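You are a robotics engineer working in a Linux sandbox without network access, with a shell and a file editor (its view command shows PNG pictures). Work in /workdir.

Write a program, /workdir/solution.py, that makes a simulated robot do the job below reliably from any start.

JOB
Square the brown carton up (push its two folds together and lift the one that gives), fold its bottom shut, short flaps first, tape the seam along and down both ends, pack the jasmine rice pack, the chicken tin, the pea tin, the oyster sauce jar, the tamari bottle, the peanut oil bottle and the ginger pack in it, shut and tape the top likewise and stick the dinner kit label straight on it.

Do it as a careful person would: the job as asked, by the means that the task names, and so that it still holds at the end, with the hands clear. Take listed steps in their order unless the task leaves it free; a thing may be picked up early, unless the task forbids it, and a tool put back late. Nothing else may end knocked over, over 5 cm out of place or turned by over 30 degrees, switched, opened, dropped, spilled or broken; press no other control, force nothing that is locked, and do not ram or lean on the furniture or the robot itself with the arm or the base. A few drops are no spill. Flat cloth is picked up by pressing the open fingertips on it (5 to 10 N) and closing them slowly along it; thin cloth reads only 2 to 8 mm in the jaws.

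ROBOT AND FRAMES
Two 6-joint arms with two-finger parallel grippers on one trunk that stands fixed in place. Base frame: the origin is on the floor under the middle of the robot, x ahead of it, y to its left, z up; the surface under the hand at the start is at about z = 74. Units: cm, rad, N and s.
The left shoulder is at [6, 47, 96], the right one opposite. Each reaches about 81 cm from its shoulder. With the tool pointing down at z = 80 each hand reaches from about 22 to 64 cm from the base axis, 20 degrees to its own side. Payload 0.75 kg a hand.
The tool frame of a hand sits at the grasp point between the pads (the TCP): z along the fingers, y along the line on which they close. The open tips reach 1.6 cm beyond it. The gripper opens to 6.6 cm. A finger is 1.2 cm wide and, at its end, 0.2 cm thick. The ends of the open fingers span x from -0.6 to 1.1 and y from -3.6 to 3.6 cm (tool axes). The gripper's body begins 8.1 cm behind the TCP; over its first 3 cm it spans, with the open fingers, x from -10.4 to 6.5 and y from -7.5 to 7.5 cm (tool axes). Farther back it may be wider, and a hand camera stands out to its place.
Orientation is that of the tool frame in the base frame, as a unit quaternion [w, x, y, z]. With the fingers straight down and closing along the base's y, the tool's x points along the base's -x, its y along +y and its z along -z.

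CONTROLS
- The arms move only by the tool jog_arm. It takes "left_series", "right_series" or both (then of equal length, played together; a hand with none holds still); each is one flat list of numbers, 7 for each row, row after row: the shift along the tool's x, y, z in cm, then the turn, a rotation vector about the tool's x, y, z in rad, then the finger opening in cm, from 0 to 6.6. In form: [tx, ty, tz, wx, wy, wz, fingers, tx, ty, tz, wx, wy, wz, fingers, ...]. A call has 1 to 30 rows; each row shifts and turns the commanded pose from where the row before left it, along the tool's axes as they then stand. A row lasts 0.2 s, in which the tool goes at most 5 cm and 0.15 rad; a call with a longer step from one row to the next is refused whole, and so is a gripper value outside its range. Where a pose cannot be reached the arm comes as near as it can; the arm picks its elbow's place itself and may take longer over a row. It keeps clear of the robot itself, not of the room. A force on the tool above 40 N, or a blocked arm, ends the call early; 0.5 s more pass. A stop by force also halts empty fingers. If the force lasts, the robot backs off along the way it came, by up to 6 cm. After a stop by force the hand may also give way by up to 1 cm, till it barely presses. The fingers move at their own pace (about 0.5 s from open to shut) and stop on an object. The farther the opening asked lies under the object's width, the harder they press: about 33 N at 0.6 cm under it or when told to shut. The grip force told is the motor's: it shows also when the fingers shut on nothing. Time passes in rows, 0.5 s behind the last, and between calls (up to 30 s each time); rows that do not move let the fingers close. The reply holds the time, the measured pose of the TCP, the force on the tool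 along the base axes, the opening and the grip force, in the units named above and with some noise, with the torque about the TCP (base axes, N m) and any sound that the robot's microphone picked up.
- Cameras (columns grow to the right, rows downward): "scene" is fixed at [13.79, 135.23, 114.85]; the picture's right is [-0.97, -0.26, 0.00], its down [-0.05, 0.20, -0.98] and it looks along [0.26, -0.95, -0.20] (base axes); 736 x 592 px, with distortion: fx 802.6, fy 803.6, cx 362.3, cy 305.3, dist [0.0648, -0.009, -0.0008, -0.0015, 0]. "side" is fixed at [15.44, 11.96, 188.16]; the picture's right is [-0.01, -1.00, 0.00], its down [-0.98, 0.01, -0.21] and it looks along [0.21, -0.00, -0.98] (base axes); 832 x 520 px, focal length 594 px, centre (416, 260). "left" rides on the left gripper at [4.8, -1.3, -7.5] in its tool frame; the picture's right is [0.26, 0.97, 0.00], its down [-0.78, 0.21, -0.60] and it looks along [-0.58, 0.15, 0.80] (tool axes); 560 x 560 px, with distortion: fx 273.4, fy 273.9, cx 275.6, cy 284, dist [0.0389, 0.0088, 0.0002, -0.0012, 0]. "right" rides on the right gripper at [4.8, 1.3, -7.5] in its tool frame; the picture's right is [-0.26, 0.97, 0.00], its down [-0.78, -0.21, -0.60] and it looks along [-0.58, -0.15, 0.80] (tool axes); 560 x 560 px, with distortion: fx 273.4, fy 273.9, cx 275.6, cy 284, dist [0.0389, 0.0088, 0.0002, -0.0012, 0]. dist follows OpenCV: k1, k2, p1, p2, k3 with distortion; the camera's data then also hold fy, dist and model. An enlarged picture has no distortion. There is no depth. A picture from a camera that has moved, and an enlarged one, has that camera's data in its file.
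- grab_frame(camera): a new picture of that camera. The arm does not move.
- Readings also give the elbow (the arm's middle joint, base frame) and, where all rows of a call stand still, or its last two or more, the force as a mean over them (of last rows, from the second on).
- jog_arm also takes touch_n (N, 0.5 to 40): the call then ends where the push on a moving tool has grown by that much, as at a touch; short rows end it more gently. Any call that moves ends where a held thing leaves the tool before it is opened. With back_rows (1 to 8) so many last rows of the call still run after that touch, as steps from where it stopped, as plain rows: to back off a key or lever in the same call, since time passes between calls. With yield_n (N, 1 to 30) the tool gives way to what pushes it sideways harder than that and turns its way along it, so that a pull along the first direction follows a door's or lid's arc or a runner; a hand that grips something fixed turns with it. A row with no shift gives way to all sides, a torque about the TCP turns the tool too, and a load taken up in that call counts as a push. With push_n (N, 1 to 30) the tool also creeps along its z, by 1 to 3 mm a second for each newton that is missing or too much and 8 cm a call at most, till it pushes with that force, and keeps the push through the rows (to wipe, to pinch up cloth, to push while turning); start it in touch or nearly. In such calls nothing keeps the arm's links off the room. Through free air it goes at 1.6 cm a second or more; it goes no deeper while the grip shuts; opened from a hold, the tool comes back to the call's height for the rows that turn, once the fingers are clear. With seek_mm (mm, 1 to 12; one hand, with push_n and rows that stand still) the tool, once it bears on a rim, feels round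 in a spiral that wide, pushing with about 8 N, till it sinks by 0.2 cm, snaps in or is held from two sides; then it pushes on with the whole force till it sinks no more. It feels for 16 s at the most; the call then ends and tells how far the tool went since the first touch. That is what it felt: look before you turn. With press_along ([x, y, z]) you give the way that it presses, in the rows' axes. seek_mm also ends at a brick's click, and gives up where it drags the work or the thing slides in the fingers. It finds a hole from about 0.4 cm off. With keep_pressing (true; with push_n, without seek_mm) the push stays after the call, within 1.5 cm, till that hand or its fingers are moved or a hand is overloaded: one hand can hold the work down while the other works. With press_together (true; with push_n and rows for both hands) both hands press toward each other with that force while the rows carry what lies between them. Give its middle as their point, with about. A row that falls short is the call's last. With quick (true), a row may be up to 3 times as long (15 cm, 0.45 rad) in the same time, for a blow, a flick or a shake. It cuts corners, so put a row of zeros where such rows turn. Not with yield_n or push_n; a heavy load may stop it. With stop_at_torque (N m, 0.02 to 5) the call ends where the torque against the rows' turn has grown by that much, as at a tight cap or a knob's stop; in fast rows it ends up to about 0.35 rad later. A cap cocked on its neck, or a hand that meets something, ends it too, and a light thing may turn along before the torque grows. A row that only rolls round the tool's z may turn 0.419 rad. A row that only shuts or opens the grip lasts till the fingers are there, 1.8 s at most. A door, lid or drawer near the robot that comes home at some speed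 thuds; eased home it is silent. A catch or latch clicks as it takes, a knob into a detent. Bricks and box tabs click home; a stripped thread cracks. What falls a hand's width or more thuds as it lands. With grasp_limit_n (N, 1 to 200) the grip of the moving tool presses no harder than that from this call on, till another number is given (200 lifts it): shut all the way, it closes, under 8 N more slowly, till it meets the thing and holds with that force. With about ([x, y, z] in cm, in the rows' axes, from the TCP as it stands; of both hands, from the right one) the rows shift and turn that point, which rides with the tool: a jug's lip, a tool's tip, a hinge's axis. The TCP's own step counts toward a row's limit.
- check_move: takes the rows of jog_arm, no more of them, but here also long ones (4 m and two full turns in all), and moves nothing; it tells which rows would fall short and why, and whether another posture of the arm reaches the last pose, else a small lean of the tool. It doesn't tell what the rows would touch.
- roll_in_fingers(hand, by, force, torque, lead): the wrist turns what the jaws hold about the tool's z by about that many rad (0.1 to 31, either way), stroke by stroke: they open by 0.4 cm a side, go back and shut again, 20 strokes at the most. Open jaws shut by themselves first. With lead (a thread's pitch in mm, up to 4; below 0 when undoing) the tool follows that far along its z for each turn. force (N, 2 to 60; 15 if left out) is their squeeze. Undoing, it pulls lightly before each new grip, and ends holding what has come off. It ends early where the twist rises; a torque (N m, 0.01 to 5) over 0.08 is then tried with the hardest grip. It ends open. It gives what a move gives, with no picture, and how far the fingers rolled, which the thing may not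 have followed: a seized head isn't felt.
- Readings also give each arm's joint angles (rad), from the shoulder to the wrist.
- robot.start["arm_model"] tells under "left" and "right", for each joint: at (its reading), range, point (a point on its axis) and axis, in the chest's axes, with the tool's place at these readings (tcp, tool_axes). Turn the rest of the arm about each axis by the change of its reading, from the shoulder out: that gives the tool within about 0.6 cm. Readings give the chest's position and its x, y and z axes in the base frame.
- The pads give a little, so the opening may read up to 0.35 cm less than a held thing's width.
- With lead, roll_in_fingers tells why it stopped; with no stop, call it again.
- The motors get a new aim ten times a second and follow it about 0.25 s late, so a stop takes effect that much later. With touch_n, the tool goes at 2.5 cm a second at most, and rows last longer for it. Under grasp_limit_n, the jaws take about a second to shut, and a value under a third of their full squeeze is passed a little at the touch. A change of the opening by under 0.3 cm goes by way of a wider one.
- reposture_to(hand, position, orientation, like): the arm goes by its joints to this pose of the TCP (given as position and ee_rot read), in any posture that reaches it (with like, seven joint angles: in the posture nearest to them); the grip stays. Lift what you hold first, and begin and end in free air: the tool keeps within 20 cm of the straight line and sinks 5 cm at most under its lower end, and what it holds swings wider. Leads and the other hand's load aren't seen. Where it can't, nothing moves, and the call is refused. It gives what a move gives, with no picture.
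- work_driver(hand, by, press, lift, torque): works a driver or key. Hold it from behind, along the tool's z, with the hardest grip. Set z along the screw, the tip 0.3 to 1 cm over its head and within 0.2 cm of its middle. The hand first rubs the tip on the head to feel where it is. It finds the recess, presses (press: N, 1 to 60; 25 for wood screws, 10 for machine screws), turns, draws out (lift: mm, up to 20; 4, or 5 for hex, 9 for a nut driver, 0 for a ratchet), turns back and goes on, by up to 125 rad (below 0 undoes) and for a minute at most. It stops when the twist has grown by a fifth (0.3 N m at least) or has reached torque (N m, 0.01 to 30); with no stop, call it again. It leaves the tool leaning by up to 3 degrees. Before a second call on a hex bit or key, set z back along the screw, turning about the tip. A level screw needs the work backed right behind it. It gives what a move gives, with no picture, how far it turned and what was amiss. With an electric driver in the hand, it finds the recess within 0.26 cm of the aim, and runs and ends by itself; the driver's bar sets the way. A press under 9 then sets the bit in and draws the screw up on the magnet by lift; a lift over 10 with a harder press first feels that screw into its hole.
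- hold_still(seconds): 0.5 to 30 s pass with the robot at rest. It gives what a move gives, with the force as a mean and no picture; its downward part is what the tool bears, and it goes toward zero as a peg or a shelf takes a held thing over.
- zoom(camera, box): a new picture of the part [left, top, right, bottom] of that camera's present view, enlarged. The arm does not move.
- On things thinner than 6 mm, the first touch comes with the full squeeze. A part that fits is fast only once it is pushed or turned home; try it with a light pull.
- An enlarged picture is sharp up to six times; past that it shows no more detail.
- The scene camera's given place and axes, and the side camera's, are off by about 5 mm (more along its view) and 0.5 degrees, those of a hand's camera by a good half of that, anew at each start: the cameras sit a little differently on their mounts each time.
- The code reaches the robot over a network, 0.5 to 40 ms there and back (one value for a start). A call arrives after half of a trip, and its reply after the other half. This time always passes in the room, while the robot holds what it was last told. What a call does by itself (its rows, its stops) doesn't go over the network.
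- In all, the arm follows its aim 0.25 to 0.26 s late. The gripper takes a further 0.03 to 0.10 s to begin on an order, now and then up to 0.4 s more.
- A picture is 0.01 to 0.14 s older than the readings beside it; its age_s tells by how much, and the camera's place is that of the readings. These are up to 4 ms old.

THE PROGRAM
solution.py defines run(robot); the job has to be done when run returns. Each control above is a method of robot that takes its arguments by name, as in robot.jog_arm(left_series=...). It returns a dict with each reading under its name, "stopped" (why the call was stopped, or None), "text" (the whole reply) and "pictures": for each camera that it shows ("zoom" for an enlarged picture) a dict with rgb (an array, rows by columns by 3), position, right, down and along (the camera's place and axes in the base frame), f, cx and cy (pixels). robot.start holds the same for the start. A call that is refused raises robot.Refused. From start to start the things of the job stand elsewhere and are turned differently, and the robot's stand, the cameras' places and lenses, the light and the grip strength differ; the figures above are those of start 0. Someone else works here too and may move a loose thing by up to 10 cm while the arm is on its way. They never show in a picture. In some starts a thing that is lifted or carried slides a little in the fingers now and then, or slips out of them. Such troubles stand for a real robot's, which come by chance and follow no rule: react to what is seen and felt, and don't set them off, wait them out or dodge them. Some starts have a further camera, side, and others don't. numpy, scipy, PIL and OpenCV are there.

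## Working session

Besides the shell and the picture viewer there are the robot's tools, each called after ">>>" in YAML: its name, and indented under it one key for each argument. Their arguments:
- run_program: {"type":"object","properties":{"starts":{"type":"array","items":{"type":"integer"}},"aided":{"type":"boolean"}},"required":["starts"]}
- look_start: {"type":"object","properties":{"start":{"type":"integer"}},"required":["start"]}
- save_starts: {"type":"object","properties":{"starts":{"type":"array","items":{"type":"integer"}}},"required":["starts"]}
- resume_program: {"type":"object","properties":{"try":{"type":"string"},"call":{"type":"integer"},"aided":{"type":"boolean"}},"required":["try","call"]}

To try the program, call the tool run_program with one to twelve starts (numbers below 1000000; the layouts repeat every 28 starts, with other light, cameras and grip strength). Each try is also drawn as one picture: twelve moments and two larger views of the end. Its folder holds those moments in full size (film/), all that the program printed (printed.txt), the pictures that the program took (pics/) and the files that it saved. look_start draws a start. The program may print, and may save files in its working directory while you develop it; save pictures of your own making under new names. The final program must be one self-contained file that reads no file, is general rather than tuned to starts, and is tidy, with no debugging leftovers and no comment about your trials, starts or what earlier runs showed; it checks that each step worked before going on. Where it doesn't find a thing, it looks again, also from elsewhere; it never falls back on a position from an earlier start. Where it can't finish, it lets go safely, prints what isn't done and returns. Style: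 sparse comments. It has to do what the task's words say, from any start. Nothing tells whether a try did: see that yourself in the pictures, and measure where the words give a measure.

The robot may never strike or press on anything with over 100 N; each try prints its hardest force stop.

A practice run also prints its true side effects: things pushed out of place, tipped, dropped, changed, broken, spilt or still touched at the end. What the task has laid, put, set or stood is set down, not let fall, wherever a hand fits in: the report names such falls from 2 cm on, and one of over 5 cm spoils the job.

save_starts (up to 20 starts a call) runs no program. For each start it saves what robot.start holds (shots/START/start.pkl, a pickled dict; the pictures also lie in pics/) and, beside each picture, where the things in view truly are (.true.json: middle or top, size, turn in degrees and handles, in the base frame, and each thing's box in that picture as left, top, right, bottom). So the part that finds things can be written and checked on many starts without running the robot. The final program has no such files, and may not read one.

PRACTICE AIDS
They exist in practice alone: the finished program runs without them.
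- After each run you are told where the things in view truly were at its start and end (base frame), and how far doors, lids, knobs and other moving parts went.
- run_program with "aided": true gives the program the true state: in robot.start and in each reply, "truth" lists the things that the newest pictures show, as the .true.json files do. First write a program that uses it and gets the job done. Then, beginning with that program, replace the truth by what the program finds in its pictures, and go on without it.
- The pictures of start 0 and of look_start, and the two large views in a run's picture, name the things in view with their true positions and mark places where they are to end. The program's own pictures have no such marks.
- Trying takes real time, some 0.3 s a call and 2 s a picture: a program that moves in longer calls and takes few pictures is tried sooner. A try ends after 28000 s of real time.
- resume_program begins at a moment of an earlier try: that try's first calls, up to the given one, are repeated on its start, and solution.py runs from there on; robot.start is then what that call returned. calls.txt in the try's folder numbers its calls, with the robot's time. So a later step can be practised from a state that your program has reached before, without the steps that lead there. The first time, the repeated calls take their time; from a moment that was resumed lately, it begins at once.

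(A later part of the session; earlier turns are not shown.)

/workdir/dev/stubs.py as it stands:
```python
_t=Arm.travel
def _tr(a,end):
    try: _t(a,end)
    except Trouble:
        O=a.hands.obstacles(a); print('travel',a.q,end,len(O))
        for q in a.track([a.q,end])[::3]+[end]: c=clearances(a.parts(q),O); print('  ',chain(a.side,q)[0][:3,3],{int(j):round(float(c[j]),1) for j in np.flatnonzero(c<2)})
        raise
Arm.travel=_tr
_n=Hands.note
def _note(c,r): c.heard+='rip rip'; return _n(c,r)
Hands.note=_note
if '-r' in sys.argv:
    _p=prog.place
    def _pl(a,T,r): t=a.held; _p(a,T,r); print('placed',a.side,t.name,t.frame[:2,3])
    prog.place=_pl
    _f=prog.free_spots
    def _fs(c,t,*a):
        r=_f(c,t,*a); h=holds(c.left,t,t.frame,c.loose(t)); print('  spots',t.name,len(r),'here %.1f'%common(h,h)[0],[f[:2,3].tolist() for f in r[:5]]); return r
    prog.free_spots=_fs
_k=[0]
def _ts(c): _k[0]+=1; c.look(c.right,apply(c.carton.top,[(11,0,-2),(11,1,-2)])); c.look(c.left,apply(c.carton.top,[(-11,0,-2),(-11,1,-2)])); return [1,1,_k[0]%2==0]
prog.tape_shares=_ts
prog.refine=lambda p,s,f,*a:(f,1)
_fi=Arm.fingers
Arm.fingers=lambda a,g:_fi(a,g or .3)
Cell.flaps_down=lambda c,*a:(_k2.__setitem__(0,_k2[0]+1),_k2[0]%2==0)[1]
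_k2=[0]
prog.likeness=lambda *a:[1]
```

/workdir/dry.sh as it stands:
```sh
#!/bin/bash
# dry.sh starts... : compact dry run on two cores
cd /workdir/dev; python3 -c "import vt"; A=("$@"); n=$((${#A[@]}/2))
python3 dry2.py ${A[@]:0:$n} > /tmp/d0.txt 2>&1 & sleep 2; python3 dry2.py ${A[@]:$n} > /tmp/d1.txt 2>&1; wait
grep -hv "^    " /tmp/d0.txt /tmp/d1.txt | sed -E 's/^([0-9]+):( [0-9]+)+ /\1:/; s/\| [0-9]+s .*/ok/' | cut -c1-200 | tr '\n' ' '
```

```bash
cd /workdir && echo "_ot=Stroke.onto_top; Stroke.onto_top=lambda s:(_ot(s),True)[1]" >> dev/stubs.py && ./dry.sh 0 13; echo; for f in runs/07[468]*/moves.txt; do grep -E "R\((9|10|11)\.[0-9],[^)]*\)T.* P8" $f | grep -oE "R\([^)]*\)" | sed -E 's/.*,(.*)\)/\1/'; done | sort -n | tr '\n' ' '; echo; for f in $(grep -l "slipped" runs/07*/log.txt); do d=$(dirname $f); echo $d; grep -B4 "RETRY.*slipped" $d/moves.txt | sed -E 's/ +(S|[a-z]{2})=.*//' | cut -c1-170 | tail -5; done
```

```text
0:ok 13:ok 
-3.4 -3.2 -2.2 -1.8 -1.3 -0.9 -0.5 0.2 0.5 0.6 0.8 0.9 0.9 0.9 1.0 1.0 1.0 1.0 1.0 1.0 1.0 1.0 1.1 1.1 1.1 1.1 1.1 1.2 1.2 1.2 1.2 1.2 1.2 1.3 1.3 1.3 1.3 1.3 1.3 1.3 1.3 1.4 1.4 1.4 1.4 1.4 1.4 1.4 1.4 1.4 1.5 1.5 1.5 1.5 1.5 1.5 1.5 1.6 1.6 1.6 1.8 1.8 1.8 1.9 2.0 2.1 2.4 2.4 2.5 2.6 2.6 2.7 2.7 2.8 2.8 
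runs/072_start16
364 655.9 pack:1195 pick:1112 | l (46.2,30.1,82.6) e(-0.0,0.0,-0.1) F[5, -4, 12] g3.95
365 657.0 pack:1195 pick:1115 | l (46.2,30.2,87.5) e(-0.0,0.1,-0.2) F[0, 0, -7] g3.95
   !! 366 stopped in row 8 (left hand): the held thing left the tool; the commanded pose is now the measured one
366 659.0 pack:1195 place:1121 | l (43.2,15.4,102.2) e(0.0,0.0,0.0) F[4, -2, 4] g0.0
  RETRY 366 something slipped out of the fingers [('<lambda>', 1739), ('pack', 1195), ('place', 1121)]
runs/072_start3
97 141.4 make_room:1282 make_handy:1173 set_aside:1163 pick:1112 | l (34.1,16.8,79.7) e(-0.1,-0.0,-0.0) F[-2, 4, 6] g5.32
98 142.5 make_room:1282 make_handy:1173 set_aside:1163 pick:1115 | l (34.1,16.7,84.4) e(-0.1,-0.2,-0.3) F[-1, 0, -7] g5.32
   !! 99 stopped in row 8 (left hand): the held thing left the tool; the commanded pose is now the measured one
99 144.5 make_room:1282 make_handy:1173 set_aside:1163 place:1121 | l (40.1,25.6,95.0) e(0.0,0.0,0.0) F[-6, 3, -2] g0.0
  RETRY 99 something slipped out of the fingers [('<lambda>', 1728), ('make_room', 1282), ('make_handy', 1173), ('set_aside', 1163), ('place', 1121)]
runs/072_start9
98 149.8 make_room:1282 make_handy:1173 set_aside:1163 pick:1112 | l (38.1,12.7,80.2) e(-0.1,0.0,-0.1) F[1, 0, 7] g4.01
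99 151.1 make_room:1282 make_handy:1173 set_aside:1163 pick:1115 | l (38.2,12.7,85.1) e(0.0,-0.0,-0.2) F[-1, 1, -5] g2.91
   !! 100 stopped in row 3 (left hand): the held thing left the tool; the commanded pose is now the measured one
100 152.1 make_room:1282 make_handy:1173 set_aside:1163 place:1121 | l (38.7,13.7,86.9) e(0.0,0.0,0.0) F[-8, 7, -1] g0.01
  RETRY 100 something slipped out of the fingers [('<lambda>', 1728), ('make_room', 1282), ('make_handy', 1173), ('set_aside', 1163), ('place', 1121)]
runs/074_start1
  sight 458 q0.77 moved 0.1 tama(-0.2,-0.1)
459 784.7 pack:1226 pick:1142 | l (29.8,35.2,83.3) e(-0.1,0.0,0.0) F[2, -1, 3] g4.18
460 785.6 pack:1226 pick:1143 | l (29.9,35.2,83.2) e(-0.1,-0.0,-0.0) F[-1, 0, 6] g2.21
461 786.8 pack:1226 pick:1146 | l (30.2,35.1,88.6) e(0.3,-0.1,0.3) F[-1, 1, -7] g0.0
  RETRY 461 something slipped out of the fingers [('<lambda>', 1835), ('pack', 1226), ('pick', 1146)]
runs/074_start19
  sight 366 q0.54 moved 0.1 chic(-0.4,0.1)
367 644.3 pack:1226 pick:1142 | l (39.6,45.3,81.2) e(1.1,-0.2,1.6) F[1, -4, 26] g6.59  C(43.3,5.9,79.7) y-33 t90
368 649.8 pack:1226 pick:1143 | l (39.9,45.2,81.5) e(1.4,-0.3,1.9) F[2, -1, 37] g4.96  C(43.3,5.9,79.7) y-33 t90
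369 650.9 pack:1226 pick:1146 | l (38.7,45.4,84.6) e(0.2,-0.1,-0.0) F[-1, 0, -6] g0.0  C(43.3,5.9,79.7) y-33 t90
  RETRY 369 something slipped out of the fingers [('<lambda>', 1835), ('pack', 1226), ('pick', 1146)]
runs/074_start25
450 786.2 pack:1226 pick:1143 | l (52.7,35.2,83.6) e(0.1,0.0,0.2) F[1, -1, 8] g2.17  C(44.1,6.0,79.7) y-33 t90
451 787.3 pack:1226 pick:1146 | l (52.8,35.2,88.2) e(0.3,0.0,-0.2) F[1, 1, -7] g2.17
   !! 452 stopped in row 8 (left hand): the held thing left the tool; the commanded pose is now the measured one
452 789.4 pack:1226 place:1152 | l (46.5,18.6,103.1) e(0.0,0.0,0.0) F[11, -6, 1] g0.0
  RETRY 452 something slipped out of the fingers [('<lambda>', 1835), ('pack', 1226), ('place', 1152)]
runs/074_start27
486 840.4 pack:1226 pick:1143 | l (28.1,26.5,82.0) e(-0.1,0.1,-0.1) F[1, 1, 11] g2.2
487 841.5 pack:1226 pick:1146 | l (28.3,26.4,87.1) e(0.1,0.0,0.0) F[-1, 0, -8] g2.21
   !! 488 stopped in row 8 (left hand): the held thing left the tool; the commanded pose is now the measured one
488 843.5 pack:1226 place:1152 | l (34.2,14.7,101.3) e(0.0,0.0,0.0) F[5, -6, 1] g0.0
  RETRY 488 something slipped out of the fingers [('<lambda>', 1835), ('pack', 1226), ('place', 1152)]
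runs/078_start41
96 150.0 make_room:1373 make_handy:1266 set_aside:1256 pick:1194 | l (55.3,34.9,81.3) e(-0.0,-0.1,0.2) F[3, -2, 8] g5.31
97 151.1 make_room:1373 make_handy:1266 set_aside:1256 pick:1197 | l (55.3,34.9,86.1) e(-0.1,-0.2,-0.0) F[-1, 1, -7] g5.43
   !! 98 stopped in row 4 (left hand): the held thing left the tool; the commanded pose is now the measured one
101 155.3 make_room:1373 make_handy:1266 set_aside:1256 place:1212 | l (51.0,40.2,87.1) e(0.2,-0.2,-0.2) F[8, -2, -1] g0.03 
  RETRY 101 something slipped out of the fingers [('<lambda>', 1904), ('make_room', 1373), ('make_handy', 1266), ('set_aside', 1256), ('place', 1212)]
```

```bash
cd /workdir && ls runs/074_start25 | grep -v -E '^(p0|v_|m[0-9])'; cat runs/074_start25/printed.txt | tail
```

```text
calls.txt
film
film.png
log.txt
moves.txt
pics
printed.txt
solution.py
something slipped out of the fingers
Not done: the tape does not reach well down both ends.
```

>>> run_program:
  starts: [42,43,47,55,56,82,69,29,38,45,52,74]
  aided: true

```text
start 42: the program ran to its end; ended at 1054 s after 610 calls; force stops 0; side effects: none; picture: runs/079_start42/film.png
truly, at the start (base frame, cm): brown carton middle [48.7, 24.4, 74.2], turned -102.0 degrees; jasmine rice pack middle [42.7, 49.1, 78.4], turned -123.0 degrees; brown carton inside top [43.9, 25.4, 82.3], turned -102.0 degrees; chicken tin middle [71.3, 19.5, 77.0], turned -116.0 degrees; pea tin middle [69.1, 28.3, 77.7], turned -11.0 degrees; oyster sauce jar middle [72.8, 41.5, 77.3], turned 1.0 degrees; tamari bottle middle [54.4, 43.4, 78.5], turned 134.0 degrees; peanut oil bottle middle [60.7, 50.5, 78.0], turned 137.0 degrees; ginger pack middle [36.0, 41.3, 77.0], turned -42.0 degrees; dinner kit label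 middle [74.6, -29.0, 81.5], turned -59.0 degrees; brown carton right bottom flap middle [35.9, 7.6, 74.5], turned to -0.0 degrees (shut 90.0, open 0.0); brown carton back bottom flap middle [36.1, 10.7, 75.1], turned to 0.0 degrees (shut 90.0, open 0.0); brown carton back wall middle [45.5, 8.7, 75.1], turned to 178.0 degrees (shut 90.0, open 0.0); brown carton back top flap middle [55.0, 6.8, 75.1], turned to 0.0 degrees (shut 90.0, open 0.0); brown carton front bottom flap middle [39.3, 26.3, 74.2], turned to 0.0 degrees (shut 90.0, open 0.0); brown carton left bottom flap middle [40.3, 29.2, 74.8], turned to 0.0 degrees (shut 90.0, open 0.0)
truly, at the end (base frame, cm): brown carton middle [42.3, 5.3, 79.7], turned -32.0 degrees; jasmine rice pack middle [30.3, 0.3, 79.1], turned 148.0 degrees; chicken tin middle [44.9, -2.2, 77.7], turned -129.0 degrees; pea tin middle [41.7, -8.3, 78.4], turned -64.0 degrees; oyster sauce jar middle [38.5, -3.0, 77.8], turned -23.0 degrees; tamari bottle middle [33.4, 5.7, 79.2], turned 110.0 degrees; peanut oil bottle middle [34.2, -5.4, 78.3], turned 44.0 degrees; ginger pack middle [39.2, 3.1, 77.3], turned -123.0 degrees; dinner kit label middle [35.3, -4.5, 85.5], turned -122.0 degrees; red tape gun middle [51.7, -23.6, 76.9], turned -6.0 degrees; brown carton back top flap middle [35.3, -4.8, 85.3], turned to 90.2 degrees (shut 90.0, open 0.0); brown carton back wall middle [33.1, -8.2, 79.7], turned to 88.1 degrees (shut 90.0, open 0.0); brown carton right top flap middle [43.8, -5.1, 84.9], turned to 89.9 degrees (shut 90.0, open 0.0)
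truly, parts that move: brown carton right bottom flap turns from 90 (shut) to 0 (open) degrees: -0 at the start, -0.3 to 152.9 on the way, 89.7 at the end; brown carton back bottom flap turns from 90 (shut) to 0 (open) degrees: 0 at the start, -6.3 to 90.4 on the way, 90 at the end; brown carton back wall turns from 90 (shut) to 0 (open) degrees: 178 at the start, 86.8 to 178 on the way, 88.1 at the end; brown carton back top flap turns from 90 (shut) to 0 (open) degrees: 0 at the start, -115 to 90.3 on the way, 90.2 at the end; brown carton front bottom flap turns from 90 (shut) to 0 (open) degrees: 0 at the start, -1.7 to 90.4 on the way, 90 at the end; brown carton left bottom flap turns from 90 (shut) to 0 (open) degrees: 0 at the start, -6.2 to 151.6 on the way, 89.7 at the end; brown carton left wall turns from 90 (shut) to 0 (open) degrees: 2 at the start, 2 to 135 on the way, 91.9 at the end; brown carton left top flap turns from 90 (shut) to 0 (open) degrees: 0 at the start, -115.4 to 95.6 on the way, 89.9 at the end

start 43: the program ran to its end; ended at 575 s after 394 calls; force stops 0; side effects: kit carton front bottom is still touched; picture: runs/079_start43/film.png
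truly, at the start (base frame, cm): brown carton middle [48.0, 5.6, 74.2], turned -91.0 degrees; jasmine rice pack middle [65.0, 23.4, 78.4], turned -66.0 degrees; brown carton inside top [43.1, 5.7, 82.3], turned -91.0 degrees; chicken tin middle [35.9, 39.1, 77.0], turned 172.0 degrees; pea tin middle [48.9, 30.7, 77.7], turned -152.0 degrees; oyster sauce jar middle [40.6, 27.7, 77.3], turned -164.0 degrees; tamari bottle middle [46.2, 48.4, 78.5], turned -163.0 degrees; peanut oil bottle middle [58.7, 35.4, 78.0], turned 103.0 degrees; ginger pack middle [32.4, 27.0, 77.0], turned -53.0 degrees; dinner kit label middle [67.8, -21.4, 81.5], turned -88.0 degrees; brown carton back bottom flap middle [38.1, -10.2, 75.1], turned to 0.0 degrees (shut 90.0, open 0.0); brown carton front bottom flap middle [38.4, 5.8, 74.2], turned to 0.0 degrees (shut 90.0, open 0.0); brown carton left bottom flap middle [38.9, 8.8, 74.8], turned to 0.0 degrees (shut 90.0, open 0.0); brown carton right bottom flap middle [38.4, -13.2, 74.5], turned to -0.0 degrees (shut 90.0, open 0.0); brown carton back wall middle [47.7, -10.4, 75.1], turned to 178.0 degrees (shut 90.0, open 0.0); brown carton left wall middle [48.1, 8.6, 74.8], turned to 2.0 degrees (shut 90.0, open 0.0)
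truly, at the end (base frame, cm): brown carton middle [42.4, 6.4, 87.6], turned 147.0 degrees; jasmine rice pack middle [29.6, 50.1, 78.4], turned 16.0 degrees; brown carton inside top [37.9, -0.4, 92.6], turned 147.0 degrees; chicken tin middle [38.8, 50.1, 77.0], turned -165.0 degrees; pea tin middle [53.8, 50.3, 77.7], turned -129.0 degrees; oyster sauce jar middle [29.7, 42.4, 77.3], turned 164.0 degrees; tamari bottle middle [46.2, 48.4, 78.5], turned -163.0 degrees; peanut oil bottle middle [35.8, 43.9, 78.0], turned 157.0 degrees; ginger pack middle [59.7, 45.7, 77.0], turned -1.0 degrees; dinner kit label middle [67.8, -21.4, 81.5], turned -88.0 degrees; brown carton front bottom flap middle [40.1, 3.0, 93.2], turned to 90.4 degrees (shut 90.0, open 0.0); brown carton left bottom flap middle [44.0, -4.6, 92.5], turned to 94.0 degrees (shut 90.0, open 0.0); brown carton back bottom flap middle [36.1, -4.2, 93.2], turned to 90.2 degrees (shut 90.0, open 0.0); brown carton right bottom flap middle [32.2, 3.4, 92.6], turned to 92.8 degrees (shut 90.0, open 0.0); brown carton left wall middle [47.5, -6.7, 87.6], turned to 91.9 degrees (shut 90.0, open 0.0); brown carton back wall middle [33.8, -7.6, 87.6], turned to 88.1 degrees (shut 90.0, open 0.0)
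truly, parts that move: brown carton back bottom flap turns from 90 (shut) to 0 (open) degrees: 0 at the start, -8.7 to 90.4 on the way, 90.2 at the end; brown carton front bottom flap turns from 90 (shut) to 0 (open) degrees: 0 at the start, -3.7 to 90.4 on the way, 90.4 at the end; brown carton left bottom flap turns from 90 (shut) to 0 (open) degrees: 0 at the start, -1.8 to 155 on the way, 94 at the end; brown carton right bottom flap turns from 90 (shut) to 0 (open) degrees: -0 at the start, -1.3 to 153.1 on the way, 92.8 at the end; brown carton back wall turns from 90 (shut) to 0 (open) degrees: 178 at the start, 87.7 to 178 on the way, 88.1 at the end; brown carton left wall turns from 90 (shut) to 0 (open) degrees: 2 at the start, 2 to 135 on the way, 91.9 at the end; brown carton left top flap turns from 90 (shut) to 0 (open) degrees: 0 at the start, 0 to 0 on the way, 0 at the end; brown carton front top flap turns from 90 (shut) to 0 (open) degrees: 0 at the start, 0 to 0 on the way, 0 at the end
the jasmine rice pack does not stay in its place
the jasmine rice pack does not stay in its place
the jasmine rice pack does not stay in its place
something slipped out of the fingers

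start 47: the program ran to its end; ended at 791 s after 488 calls; force stops 0; side effects: none; picture: runs/079_start47/film.png
truly, at the start (base frame, cm): brown carton middle [38.8, 3.3, 74.2], turned -91.0 degrees; jasmine rice pack middle [63.7, 23.1, 78.4], turned 136.0 degrees; brown carton inside top [33.8, 3.4, 82.3], turned -91.0 degrees; chicken tin middle [31.6, 24.5, 77.0], turned 147.0 degrees; pea tin middle [41.1, 21.2, 77.7], turned 162.0 degrees; oyster sauce jar middle [49.5, 20.2, 77.3], turned 9.0 degrees; tamari bottle middle [62.7, 32.7, 78.5], turned -121.0 degrees; peanut oil bottle middle [34.3, 41.3, 78.0], turned 37.0 degrees; ginger pack middle [52.1, 33.9, 77.0], turned 109.0 degrees; dinner kit label middle [74.0, -37.4, 81.5], turned -58.0 degrees; brown carton back wall middle [38.5, -12.7, 75.1], turned to 178.0 degrees (shut 90.0, open 0.0); brown carton left wall middle [38.9, 6.3, 74.8], turned to 2.0 degrees (shut 90.0, open 0.0); brown carton front bottom flap middle [29.2, 3.5, 74.2], turned to 0.0 degrees (shut 90.0, open 0.0); brown carton back bottom flap middle [28.8, -12.5, 75.1], turned to 0.0 degrees (shut 90.0, open 0.0); brown carton left bottom flap middle [29.6, 6.5, 74.8], turned to 0.0 degrees (shut 90.0, open 0.0); brown carton front top flap middle [48.4, 3.1, 74.2], turned to 0.0 degrees (shut 90.0, open 0.0)
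truly, at the end (base frame, cm): brown carton middle [41.4, 6.4, 87.6], turned 141.0 degrees; jasmine rice pack middle [55.0, 45.3, 78.4], turned 179.0 degrees; brown carton inside top [36.2, 0.1, 92.6], turned 141.0 degrees; chicken tin middle [40.1, 45.3, 77.0], turned -175.0 degrees; pea tin middle [30.9, 34.8, 77.7], turned 175.0 degrees; oyster sauce jar middle [61.0, 38.9, 77.3], turned 4.0 degrees; tamari bottle middle [30.6, 45.3, 78.5], turned -119.0 degrees; peanut oil bottle middle [34.3, 41.3, 78.0], turned 37.0 degrees; ginger pack middle [54.5, 34.5, 77.0], turned 167.0 degrees; dinner kit label middle [74.0, -37.4, 81.5], turned -58.0 degrees; brown carton front bottom flap middle [38.8, 3.3, 93.2], turned to 90.4 degrees (shut 90.0, open 0.0); brown carton front top flap middle [41.4, 6.3, 78.0], turned to 1.7 degrees (shut 90.0, open 0.0); brown carton right bottom flap middle [31.1, 4.5, 92.6], turned to 92.9 degrees (shut 90.0, open 0.0); brown carton left bottom flap middle [41.9, -4.7, 92.6], turned to 93.0 degrees (shut 90.0, open 0.0); brown carton right wall middle [27.8, 7.0, 87.6], turned to 92.1 degrees (shut 90.0, open 0.0); brown carton back bottom flap middle [34.1, -3.5, 93.2], turned to 90.1 degrees (shut 90.0, open 0.0)
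truly, parts that move: brown carton back wall turns from 90 (shut) to 0 (open) degrees: 178 at the start, 86.3 to 178 on the way, 87.9 at the end; brown carton left wall turns from 90 (shut) to 0 (open) degrees: 2 at the start, 2 to 135 on the way, 92.1 at the end; brown carton front bottom flap turns from 90 (shut) to 0 (open) degrees: 0 at the start, -1.5 to 90.4 on the way, 90.4 at the end; brown carton back bottom flap turns from 90 (shut) to 0 (open) degrees: 0 at the start, -2.6 to 90.4 on the way, 90.1 at the end; brown carton left bottom flap turns from 90 (shut) to 0 (open) degrees: 0 at the start, -9.4 to 153.4 on the way, 93 at the end; brown carton front top flap turns from 90 (shut) to 0 (open) degrees: 0 at the start, 0 to 1.7 on the way, 1.7 at the end; brown carton left top flap turns from 90 (shut) to 0 (open) degrees: 0 at the start, 0 to 0 on the way, 0 at the end; brown carton right top flap turns from 90 (shut) to 0 (open) degrees: -0 at the start, -0 to -0 on the way, -0 at the end
the flat carton is not clearly seen
the flat carton is not clearly seen
the right hand cannot work at [ 29. -13.  92.]

start 55: the program ran to its end; ended at 662 s after 412 calls; force stops 0; side effects: kit carton front bottom is still touched; picture: runs/079_start55/film.png
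truly, at the start (base frame, cm): brown carton middle [35.5, -2.7, 74.2], turned -80.0 degrees; jasmine rice pack middle [55.0, 20.8, 78.4], turned -130.0 degrees; brown carton inside top [30.6, -3.5, 82.3], turned -80.0 degrees; chicken tin middle [52.0, 28.8, 77.0], turned 96.0 degrees; pea tin middle [58.3, 37.1, 77.7], turned -52.0 degrees; oyster sauce jar middle [40.2, 26.3, 77.3], turned -80.0 degrees; tamari bottle middle [44.9, 16.0, 78.5], turned 48.0 degrees; peanut oil bottle middle [28.4, 26.5, 78.0], turned -158.0 degrees; ginger pack middle [42.6, 33.8, 77.0], turned 91.0 degrees; dinner kit label middle [69.1, -31.6, 81.5], turned -105.0 degrees; brown carton left wall middle [34.9, 0.3, 74.8], turned to 2.0 degrees (shut 90.0, open 0.0); brown carton left bottom flap middle [25.8, -1.3, 74.8], turned to 0.0 degrees (shut 90.0, open 0.0); brown carton front bottom flap middle [26.0, -4.3, 74.2], turned to 0.0 degrees (shut 90.0, open 0.0); brown carton left top flap middle [44.0, 1.9, 74.8], turned to 0.0 degrees (shut 90.0, open 0.0); brown carton front top flap middle [44.9, -1.0, 74.2], turned to 0.0 degrees (shut 90.0, open 0.0); brown carton back wall middle [38.2, -18.4, 75.1], turned to 178.0 degrees (shut 90.0, open 0.0)
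truly, at the end (base frame, cm): brown carton middle [42.7, 5.6, 87.6], turned 146.0 degrees; jasmine rice pack middle [26.1, 41.1, 78.4], turned 163.0 degrees; brown carton inside top [38.1, -1.2, 92.6], turned 146.0 degrees; chicken tin middle [35.1, 40.9, 77.0], turned 68.0 degrees; pea tin middle [57.8, 37.2, 77.7], turned -53.0 degrees; oyster sauce jar middle [26.1, 34.1, 77.3], turned -118.0 degrees; tamari bottle middle [33.4, 33.4, 78.5], turned 61.0 degrees; peanut oil bottle middle [28.4, 26.5, 78.0], turned -158.0 degrees; ginger pack middle [62.0, 31.6, 77.0], turned 164.0 degrees; dinner kit label middle [69.1, -31.6, 81.5], turned -105.0 degrees; brown carton front bottom flap middle [40.4, 2.2, 93.2], turned to 90.3 degrees (shut 90.0, open 0.0); brown carton left bottom flap middle [44.1, -5.5, 92.7], turned to 91.5 degrees (shut 90.0, open 0.0); brown carton back bottom flap middle [36.2, -4.9, 93.2], turned to 90.1 degrees (shut 90.0, open 0.0); brown carton right bottom flap middle [32.5, 2.8, 92.8], turned to 90.8 degrees (shut 90.0, open 0.0); brown carton left wall middle [47.5, -7.7, 87.6], turned to 92.1 degrees (shut 90.0, open 0.0); red tape gun middle [50.3, -30.5, 76.9], turned -35.0 degrees
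truly, parts that move: brown carton left wall turns from 90 (shut) to 0 (open) degrees: 2 at the start, 2 to 135 on the way, 92.1 at the end; brown carton left bottom flap turns from 90 (shut) to 0 (open) degrees: 0 at the start, -3.1 to 151.6 on the way, 91.5 at the end; brown carton front bottom flap turns from 90 (shut) to 0 (open) degrees: 0 at the start, -2.7 to 90.4 on the way, 90.3 at the end; brown carton left top flap turns from 90 (shut) to 0 (open) degrees: 0 at the start, 0 to 0 on the way, 0 at the end; brown carton front top flap turns from 90 (shut) to 0 (open) degrees: 0 at the start, 0 to 0.2 on the way, 0.2 at the end; brown carton back wall turns from 90 (shut) to 0 (open) degrees: 178 at the start, 85.8 to 178 on the way, 87.9 at the end; brown carton back bottom flap turns from 90 (shut) to 0 (open) degrees: 0 at the start, -7.3 to 90.4 on the way, 90.1 at the end; brown carton back top flap turns from 90 (shut) to 0 (open) degrees: 0 at the start, 0 to 0 on the way, 0 at the end
something slipped out of the fingers
something slipped out of the fingers
the carton did not open
the carton did not open
something slipped out of the fingers

start 56: the program ran to its end; ended at 1082 s after 643 calls; force stops 0; side effects: none; picture: runs/079_start56/film.png
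truly, at the start (base frame, cm): brown carton middle [46.1, 5.3, 74.2], turned -102.0 degrees; jasmine rice pack middle [48.2, 43.9, 78.4], turned 143.0 degrees; brown carton inside top [41.2, 6.3, 82.3], turned -102.0 degrees; chicken tin middle [65.9, 17.1, 77.0], turned 174.0 degrees; pea tin middle [61.0, 39.0, 77.7], turned -65.0 degrees; oyster sauce jar middle [46.7, 30.9, 77.3], turned 89.0 degrees; tamari bottle middle [32.0, 35.0, 78.5], turned 75.0 degrees; peanut oil bottle middle [53.4, 33.2, 78.0], turned -109.0 degrees; ginger pack middle [60.7, 28.2, 77.0], turned -103.0 degrees; dinner kit label middle [69.3, -31.4, 81.5], turned -110.0 degrees; brown carton back bottom flap middle [33.3, -8.4, 75.1], turned to 0.0 degrees (shut 90.0, open 0.0); brown carton front bottom flap middle [36.6, 7.3, 74.2], turned to 0.0 degrees (shut 90.0, open 0.0); brown carton right bottom flap middle [33.1, -11.4, 74.5], turned to -0.0 degrees (shut 90.0, open 0.0); brown carton back wall middle [42.8, -10.4, 75.1], turned to 178.0 degrees (shut 90.0, open 0.0); brown carton left bottom flap middle [37.7, 10.2, 74.8], turned to 0.0 degrees (shut 90.0, open 0.0); brown carton left wall middle [46.7, 8.2, 74.8], turned to 2.0 degrees (shut 90.0, open 0.0)
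truly, at the end (base frame, cm): brown carton middle [40.9, 6.2, 79.7], turned -32.0 degrees; jasmine rice pack middle [29.0, 1.4, 79.1], turned 149.0 degrees; brown carton inside top [36.6, -0.7, 74.8], turned -32.0 degrees; chicken tin middle [43.1, -1.1, 77.7], turned -71.0 degrees; pea tin middle [40.6, -7.4, 78.4], turned -148.0 degrees; oyster sauce jar middle [36.7, -1.8, 77.8], turned 116.0 degrees; tamari bottle middle [32.0, 6.6, 79.2], turned 82.0 degrees; peanut oil bottle middle [32.7, -4.4, 78.3], turned 149.0 degrees; ginger pack middle [37.8, 4.1, 77.5], turned -123.0 degrees; dinner kit label middle [33.8, -3.4, 85.5], turned -122.0 degrees; red tape gun middle [44.6, -34.1, 76.9], turned 16.0 degrees; knob bezel middle [41.7, 63.7, 74.4], turned -90.0 degrees; stove knob middle [49.7, 64.2, 75.4], turned -60.0 degrees; brown carton back top flap middle [33.9, -3.9, 85.3], turned to 90.2 degrees (shut 90.0, open 0.0); brown carton back wall middle [31.8, -7.4, 79.7], turned to 88.0 degrees (shut 90.0, open 0.0); knob bezel middle [41.7, 71.7, 74.4], turned -90.0 degrees
truly, parts that move: brown carton back bottom flap turns from 90 (shut) to 0 (open) degrees: 0 at the start, -4.7 to 90.3 on the way, 90 at the end; brown carton front bottom flap turns from 90 (shut) to 0 (open) degrees: 0 at the start, -1.5 to 90.4 on the way, 90 at the end; brown carton right bottom flap turns from 90 (shut) to 0 (open) degrees: -0 at the start, -0.6 to 153.2 on the way, 89.7 at the end; brown carton back wall turns from 90 (shut) to 0 (open) degrees: 178 at the start, 87.7 to 178 on the way, 88 at the end; brown carton left bottom flap turns from 90 (shut) to 0 (open) degrees: 0 at the start, -4 to 149.2 on the way, 89.7 at the end; brown carton left wall turns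 from 90 (shut) to 0 (open) degrees: 2 at the start, 2 to 135 on the way, 92 at the end; brown carton left top flap turns from 90 (shut) to 0 (open) degrees: 0 at the start, -102.6 to 97.8 on the way, 89.9 at the end; brown carton front top flap turns from 90 (shut) to 0 (open) degrees: 0 at the start, -112.1 to 90.3 on the way, 90.2 at the end

start 82: the program ran to its end; ended at 1059 s after 631 calls; force stops 0; side effects: none; picture: runs/079_start82/film.png
truly, at the start (base frame, cm): brown carton middle [44.7, 8.0, 74.2], turned -90.0 degrees; jasmine rice pack middle [31.3, 38.6, 78.4], turned 162.0 degrees; brown carton inside top [39.7, 8.0, 82.3], turned -90.0 degrees; chicken tin middle [53.1, 30.5, 77.0], turned 168.0 degrees; pea tin middle [63.1, 13.4, 77.7], turned 106.0 degrees; oyster sauce jar middle [35.6, 47.8, 77.3], turned -118.0 degrees; tamari bottle middle [61.1, 44.0, 78.5], turned 158.0 degrees; peanut oil bottle middle [52.9, 22.9, 78.0], turned 94.0 degrees; ginger pack middle [38.9, 40.2, 77.0], turned 29.0 degrees; dinner kit label middle [66.7, -31.0, 81.5], turned -90.0 degrees; brown carton back bottom flap middle [35.1, -8.0, 75.1], turned to 0.0 degrees (shut 90.0, open 0.0); brown carton front bottom flap middle [35.1, 8.0, 74.2], turned to 0.0 degrees (shut 90.0, open 0.0); brown carton left bottom flap middle [35.5, 11.0, 74.8], turned to 0.0 degrees (shut 90.0, open 0.0); brown carton back wall middle [44.7, -8.0, 75.1], turned to 178.0 degrees (shut 90.0, open 0.0); brown carton left wall middle [44.7, 11.0, 74.8], turned to 2.0 degrees (shut 90.0, open 0.0); brown carton back top flap middle [54.3, -8.0, 75.1], turned to 0.0 degrees (shut 90.0, open 0.0)
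truly, at the end (base frame, cm): brown carton middle [40.9, 6.5, 79.7], turned -32.0 degrees; jasmine rice pack middle [28.9, 1.6, 79.1], turned 149.0 degrees; chicken tin middle [43.6, -0.9, 77.7], turned 176.0 degrees; pea tin middle [40.4, -6.9, 78.4], turned 124.0 degrees; oyster sauce jar middle [36.8, -1.6, 77.8], turned 99.0 degrees; tamari bottle middle [31.8, 6.7, 79.2], turned 133.0 degrees; peanut oil bottle middle [33.0, -4.4, 78.3], turned 53.0 degrees; ginger pack middle [38.0, 4.4, 77.5], turned -123.0 degrees; dinner kit label middle [34.1, -3.3, 85.5], turned -122.0 degrees; red tape gun middle [45.6, -33.8, 76.9], turned 10.0 degrees; knob bezel middle [41.7, 63.7, 74.4], turned -90.0 degrees; stove knob middle [49.7, 64.2, 75.4], turned -60.0 degrees; brown carton back top flap middle [34.0, -3.7, 85.3], turned to 90.3 degrees (shut 90.0, open 0.0); brown carton back wall middle [31.9, -7.2, 79.7], turned to 88.4 degrees (shut 90.0, open 0.0)
truly, parts that move: brown carton back bottom flap turns from 90 (shut) to 0 (open) degrees: 0 at the start, -8.1 to 90.4 on the way, 90 at the end; brown carton front bottom flap turns from 90 (shut) to 0 (open) degrees: 0 at the start, -2.8 to 90.4 on the way, 90 at the end; brown carton left bottom flap turns from 90 (shut) to 0 (open) degrees: 0 at the start, -4 to 149.5 on the way, 89.7 at the end; brown carton back wall turns from 90 (shut) to 0 (open) degrees: 178 at the start, 87.7 to 178 on the way, 88.4 at the end; brown carton left wall turns from 90 (shut) to 0 (open) degrees: 2 at the start, 2 to 135 on the way, 91.6 at the end; brown carton back top flap turns from 90 (shut) to 0 (open) degrees: 0 at the start, -113.7 to 90.3 on the way, 90.3 at the end; brown carton left top flap turns from 90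 (shut) to 0 (open) degrees: 0 at the start, -102.6 to 98.4 on the way, 90 at the end; brown carton front top flap turns from 90 (shut) to 0 (open) degrees: 0 at the start, -114.7 to 90.3 on the way, 90.2 at the end

start 69: the program ran to its end; ended at 1102 s after 657 calls; force stops 0; side effects: none; picture: runs/079_start69/film.png
truly, at the start (base frame, cm): brown carton middle [33.9, 5.2, 74.2], turned -82.0 degrees; jasmine rice pack middle [57.8, 46.3, 78.4], turned 89.0 degrees; brown carton inside top [29.0, 4.5, 82.3], turned -82.0 degrees; chicken tin middle [32.9, 29.9, 77.0], turned -165.0 degrees; pea tin middle [54.9, 35.6, 77.7], turned -35.0 degrees; oyster sauce jar middle [41.5, 29.9, 77.3], turned -112.0 degrees; tamari bottle middle [41.5, 22.6, 78.5], turned -1.0 degrees; peanut oil bottle middle [37.8, 39.1, 78.0], turned -180.0 degrees; ginger pack middle [57.4, 21.2, 77.0], turned 21.0 degrees; dinner kit label middle [66.6, -30.1, 81.5], turned -83.0 degrees; brown carton back bottom flap middle [26.6, -12.0, 75.1], turned to 0.0 degrees (shut 90.0, open 0.0); brown carton back wall middle [36.2, -10.7, 75.1], turned to 178.0 degrees (shut 90.0, open 0.0); brown carton front bottom flap middle [24.4, 3.8, 74.2], turned to 0.0 degrees (shut 90.0, open 0.0); brown carton left bottom flap middle [24.3, 6.8, 74.8], turned to 0.0 degrees (shut 90.0, open 0.0); brown carton right bottom flap middle [27.4, -15.0, 74.5], turned to -0.0 degrees (shut 90.0, open 0.0); brown carton left wall middle [33.5, 8.1, 74.8], turned to 2.0 degrees (shut 90.0, open 0.0)
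truly, at the end (base frame, cm): brown carton middle [42.4, 5.2, 79.7], turned -30.0 degrees; jasmine rice pack middle [30.6, -0.2, 79.1], turned -30.0 degrees; brown carton inside top [38.3, -1.8, 74.8], turned -30.0 degrees; chicken tin middle [45.0, -2.2, 77.7], turned 115.0 degrees; pea tin middle [42.5, -8.2, 78.4], turned -136.0 degrees; oyster sauce jar middle [38.4, -3.0, 77.8], turned -42.0 degrees; tamari bottle middle [33.5, 5.0, 79.2], turned 19.0 degrees; peanut oil bottle middle [34.5, -5.8, 78.3], turned 49.0 degrees; ginger pack middle [39.1, 2.7, 77.3], turned -120.0 degrees; dinner kit label middle [35.8, -4.5, 85.5], turned -120.0 degrees; red tape gun middle [41.5, -36.0, 76.9], turned 28.0 degrees; knob bezel middle [36.7, 63.7, 74.4], turned -90.0 degrees; stove knob middle [44.7, 64.2, 75.4], turned -60.0 degrees; brown carton back top flap middle [35.8, -5.2, 85.3], turned to 90.2 degrees (shut 90.0, open 0.0); igniter cap middle [52.2, 64.2, 75.5], turned -90.0 degrees; brown carton back wall middle [33.8, -8.7, 79.7], turned to 88.2 degrees (shut 90.0, open 0.0)
truly, parts that move: brown carton back bottom flap turns from 90 (shut) to 0 (open) degrees: 0 at the start, -5.6 to 90.4 on the way, 90 at the end; brown carton back wall turns from 90 (shut) to 0 (open) degrees: 178 at the start, 87.6 to 178 on the way, 88.2 at the end; brown carton front bottom flap turns from 90 (shut) to 0 (open) degrees: 0 at the start, -3 to 90.4 on the way, 90 at the end; brown carton left bottom flap turns from 90 (shut) to 0 (open) degrees: 0 at the start, -3.5 to 153.1 on the way, 89.7 at the end; brown carton right bottom flap turns from 90 (shut) to 0 (open) degrees: -0 at the start, -0 to 151.9 on the way, 89.8 at the end; brown carton left wall turns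 from 90 (shut) to 0 (open) degrees: 2 at the start, 2 to 135 on the way, 91.8 at the end; brown carton right wall turns from 90 (shut) to 0 (open) degrees: 2 at the start, 2 to 135 on the way, 91.8 at the end; brown carton left top flap turns from 90 (shut) to 0 (open) degrees: 0 at the start, -119.7 to 99.8 on the way, 89.9 at the end

start 29: the program ran to its end; ended at 1118 s after 672 calls; force stops 0; side effects: none; picture: runs/079_start29/film.png
truly, at the start (base frame, cm): brown carton middle [48.7, -12.9, 74.2], turned -87.0 degrees; jasmine rice pack middle [57.6, 8.3, 78.4], turned 39.0 degrees; brown carton inside top [43.8, -13.2, 82.3], turned -87.0 degrees; chicken tin middle [48.9, 9.6, 77.0], turned -147.0 degrees; pea tin middle [56.1, 22.9, 77.7], turned 141.0 degrees; oyster sauce jar middle [43.4, 19.0, 77.3], turned 136.0 degrees; tamari bottle middle [46.3, 28.0, 78.5], turned -18.0 degrees; peanut oil bottle middle [35.2, 33.1, 78.0], turned -167.0 degrees; ginger pack middle [30.3, 17.2, 77.0], turned 165.0 degrees; dinner kit label middle [75.1, -42.8, 81.5], turned -114.0 degrees; brown carton left bottom flap middle [39.4, -10.4, 74.8], turned to 0.0 degrees (shut 90.0, open 0.0); brown carton front bottom flap middle [39.1, -13.4, 74.2], turned to 0.0 degrees (shut 90.0, open 0.0); brown carton left wall middle [48.6, -9.9, 74.8], turned to 2.0 degrees (shut 90.0, open 0.0); brown carton back bottom flap middle [40.0, -29.4, 75.1], turned to 0.0 degrees (shut 90.0, open 0.0); brown carton right bottom flap middle [40.6, -32.4, 74.5], turned to -0.0 degrees (shut 90.0, open 0.0); brown carton back wall middle [49.6, -28.9, 75.1], turned to 178.0 degrees (shut 90.0, open 0.0)
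truly, at the end (base frame, cm): brown carton middle [41.8, 5.7, 79.7], turned -32.0 degrees; jasmine rice pack middle [30.1, 0.8, 79.1], turned 149.0 degrees; brown carton inside top [37.5, -1.2, 74.8], turned -32.0 degrees; chicken tin middle [43.7, -1.8, 77.7], turned -170.0 degrees; pea tin middle [41.2, -8.1, 78.4], turned 92.0 degrees; oyster sauce jar middle [38.0, -2.5, 77.8], turned 111.0 degrees; tamari bottle middle [32.9, 5.9, 79.2], turned -10.0 degrees; peanut oil bottle middle [33.7, -5.0, 78.3], turned 164.0 degrees; ginger pack middle [38.9, 3.9, 77.5], turned -124.0 degrees; dinner kit label middle [34.7, -4.1, 85.5], turned -122.0 degrees; red tape gun middle [46.1, -46.4, 76.9], turned 1.0 degrees; knob bezel middle [41.7, 48.7, 74.4], turned -90.0 degrees; stove knob middle [49.7, 49.2, 75.4], turned -60.0 degrees; knob bezel middle [41.7, 56.7, 74.4], turned -90.0 degrees; stove knob middle [49.7, 56.7, 75.4], turned -120.0 degrees; igniter cap middle [57.2, 49.2, 75.5], turned -90.0 degrees
truly, parts that move: brown carton left bottom flap turns from 90 (shut) to 0 (open) degrees: 0 at the start, -3 to 144 on the way, 89.7 at the end; brown carton front bottom flap turns from 90 (shut) to 0 (open) degrees: 0 at the start, -2.4 to 90.3 on the way, 90 at the end; brown carton left wall turns from 90 (shut) to 0 (open) degrees: 2 at the start, 2 to 135 on the way, 91.7 at the end; brown carton back bottom flap turns from 90 (shut) to 0 (open) degrees: 0 at the start, -5.7 to 90.3 on the way, 90 at the end; brown carton right bottom flap turns from 90 (shut) to 0 (open) degrees: -0 at the start, -1.1 to 147.1 on the way, 89.7 at the end; brown carton back wall turns from 90 (shut) to 0 (open) degrees: 178 at the start, 86.5 to 178 on the way, 88.3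 at the end; brown carton right wall turns from 90 (shut) to 0 (open) degrees: 2 at the start, 2 to 135 on the way, 91.7 at the end; brown carton back top flap turns from 90 (shut) to 0 (open) degrees: 0 at the start, -111.6 to 90.3 on the way, 90.2 at the end

start 38: the program ran to its end; ended at 1138 s after 684 calls; force stops 0; side effects: kit oyster broken; kit oyster was dropped, not set down; picture: runs/079_start38/film.png
truly, at the start (base frame, cm): brown carton middle [44.7, 3.0, 74.2], turned -90.0 degrees; jasmine rice pack middle [62.7, 18.1, 78.4], turned -31.0 degrees; brown carton inside top [39.7, 3.0, 82.3], turned -90.0 degrees; chicken tin middle [58.6, 41.3, 77.0], turned 8.0 degrees; pea tin middle [43.4, 34.5, 77.7], turned 139.0 degrees; oyster sauce jar middle [31.7, 31.9, 77.3], turned 37.0 degrees; tamari bottle middle [50.6, 19.4, 78.5], turned -114.0 degrees; peanut oil bottle middle [65.8, 39.4, 78.0], turned -88.0 degrees; ginger pack middle [44.0, 19.7, 77.0], turned -24.0 degrees; dinner kit label middle [66.7, -36.0, 81.5], turned -90.0 degrees; brown carton back bottom flap middle [35.1, -13.0, 75.1], turned to 0.0 degrees (shut 90.0, open 0.0); brown carton front bottom flap middle [35.1, 3.0, 74.2], turned to 0.0 degrees (shut 90.0, open 0.0); brown carton left bottom flap middle [35.5, 6.0, 74.8], turned to 0.0 degrees (shut 90.0, open 0.0); brown carton right bottom flap middle [35.5, -16.0, 74.5], turned to -0.0 degrees (shut 90.0, open 0.0); brown carton back wall middle [44.7, -13.0, 75.1], turned to 178.0 degrees (shut 90.0, open 0.0); brown carton left wall middle [44.7, 6.0, 74.8], turned to 2.0 degrees (shut 90.0, open 0.0)
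truly, at the end (base frame, cm): brown carton middle [41.5, 4.7, 79.7], turned -34.0 degrees; jasmine rice pack middle [29.7, 0.1, 79.1], turned 146.0 degrees; brown carton inside top [36.9, -2.1, 74.8], turned -34.0 degrees; chicken tin middle [42.9, -3.1, 77.7], turned -8.0 degrees; pea tin middle [40.3, -8.4, 78.4], turned 43.0 degrees; oyster sauce jar middle [-1052.1, 174.3, -5998.6], turned 67.0 degrees; tamari bottle middle [47.2, 45.5, 78.5], turned -85.0 degrees; peanut oil bottle middle [65.8, 39.4, 78.0], turned -88.0 degrees; ginger pack middle [34.9, 39.2, 77.0], turned 166.0 degrees; dinner kit label middle [66.7, -36.0, 81.5], turned -90.0 degrees; brown carton front top flap middle [43.6, 7.9, 86.7], turned to -70.0 degrees (shut 90.0, open 0.0); brown carton left top flap middle [24.5, 6.4, 86.9], turned to -60.6 degrees (shut 90.0, open 0.0); brown carton right top flap middle [49.0, -10.4, 86.4], turned to -68.4 degrees (shut 90.0, open 0.0); brown carton left wall middle [27.4, 4.4, 79.7], turned to 91.7 degrees (shut 90.0, open 0.0); brown carton back top flap middle [29.7, -11.7, 86.8], turned to -68.1 degrees (shut 90.0, open 0.0); brown carton right wall middle [45.9, -8.2, 79.7], turned to 91.7 degrees (shut 90.0, open 0.0)
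truly, parts that move: brown carton back bottom flap turns from 90 (shut) to 0 (open) degrees: 0 at the start, -7.6 to 90.4 on the way, 90 at the end; brown carton front bottom flap turns from 90 (shut) to 0 (open) degrees: 0 at the start, -4.2 to 90.4 on the way, 90.2 at the end; brown carton left bottom flap turns from 90 (shut) to 0 (open) degrees: 0 at the start, -3.7 to 150.4 on the way, 89.9 at the end; brown carton right bottom flap turns from 90 (shut) to 0 (open) degrees: -0 at the start, -0 to 152.3 on the way, 89.9 at the end; brown carton back wall turns from 90 (shut) to 0 (open) degrees: 178 at the start, 87.3 to 178 on the way, 88.3 at the end; brown carton left wall turns from 90 (shut) to 0 (open) degrees: 2 at the start, 2 to 135 on the way, 91.7 at the end; brown carton right wall turns from 90 (shut) to 0 (open) degrees: 2 at the start, 2 to 135 on the way, 91.7 at the end; brown carton left top flap turns from 90 (shut) to 0 (open) degrees: 0 at the start, -102.7 to 0 on the way, -60.6 at the end
something slipped out of the fingers
the oyster sauce jar is not to be seen
the oyster sauce jar is not to be seen
the oyster sauce jar is not to be seen
the oyster sauce jar is not to be seen

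start 45: the program ran to its end; ended at 1136 s after 694 calls; force stops 0; side effects: none; picture: runs/079_start45/film.png
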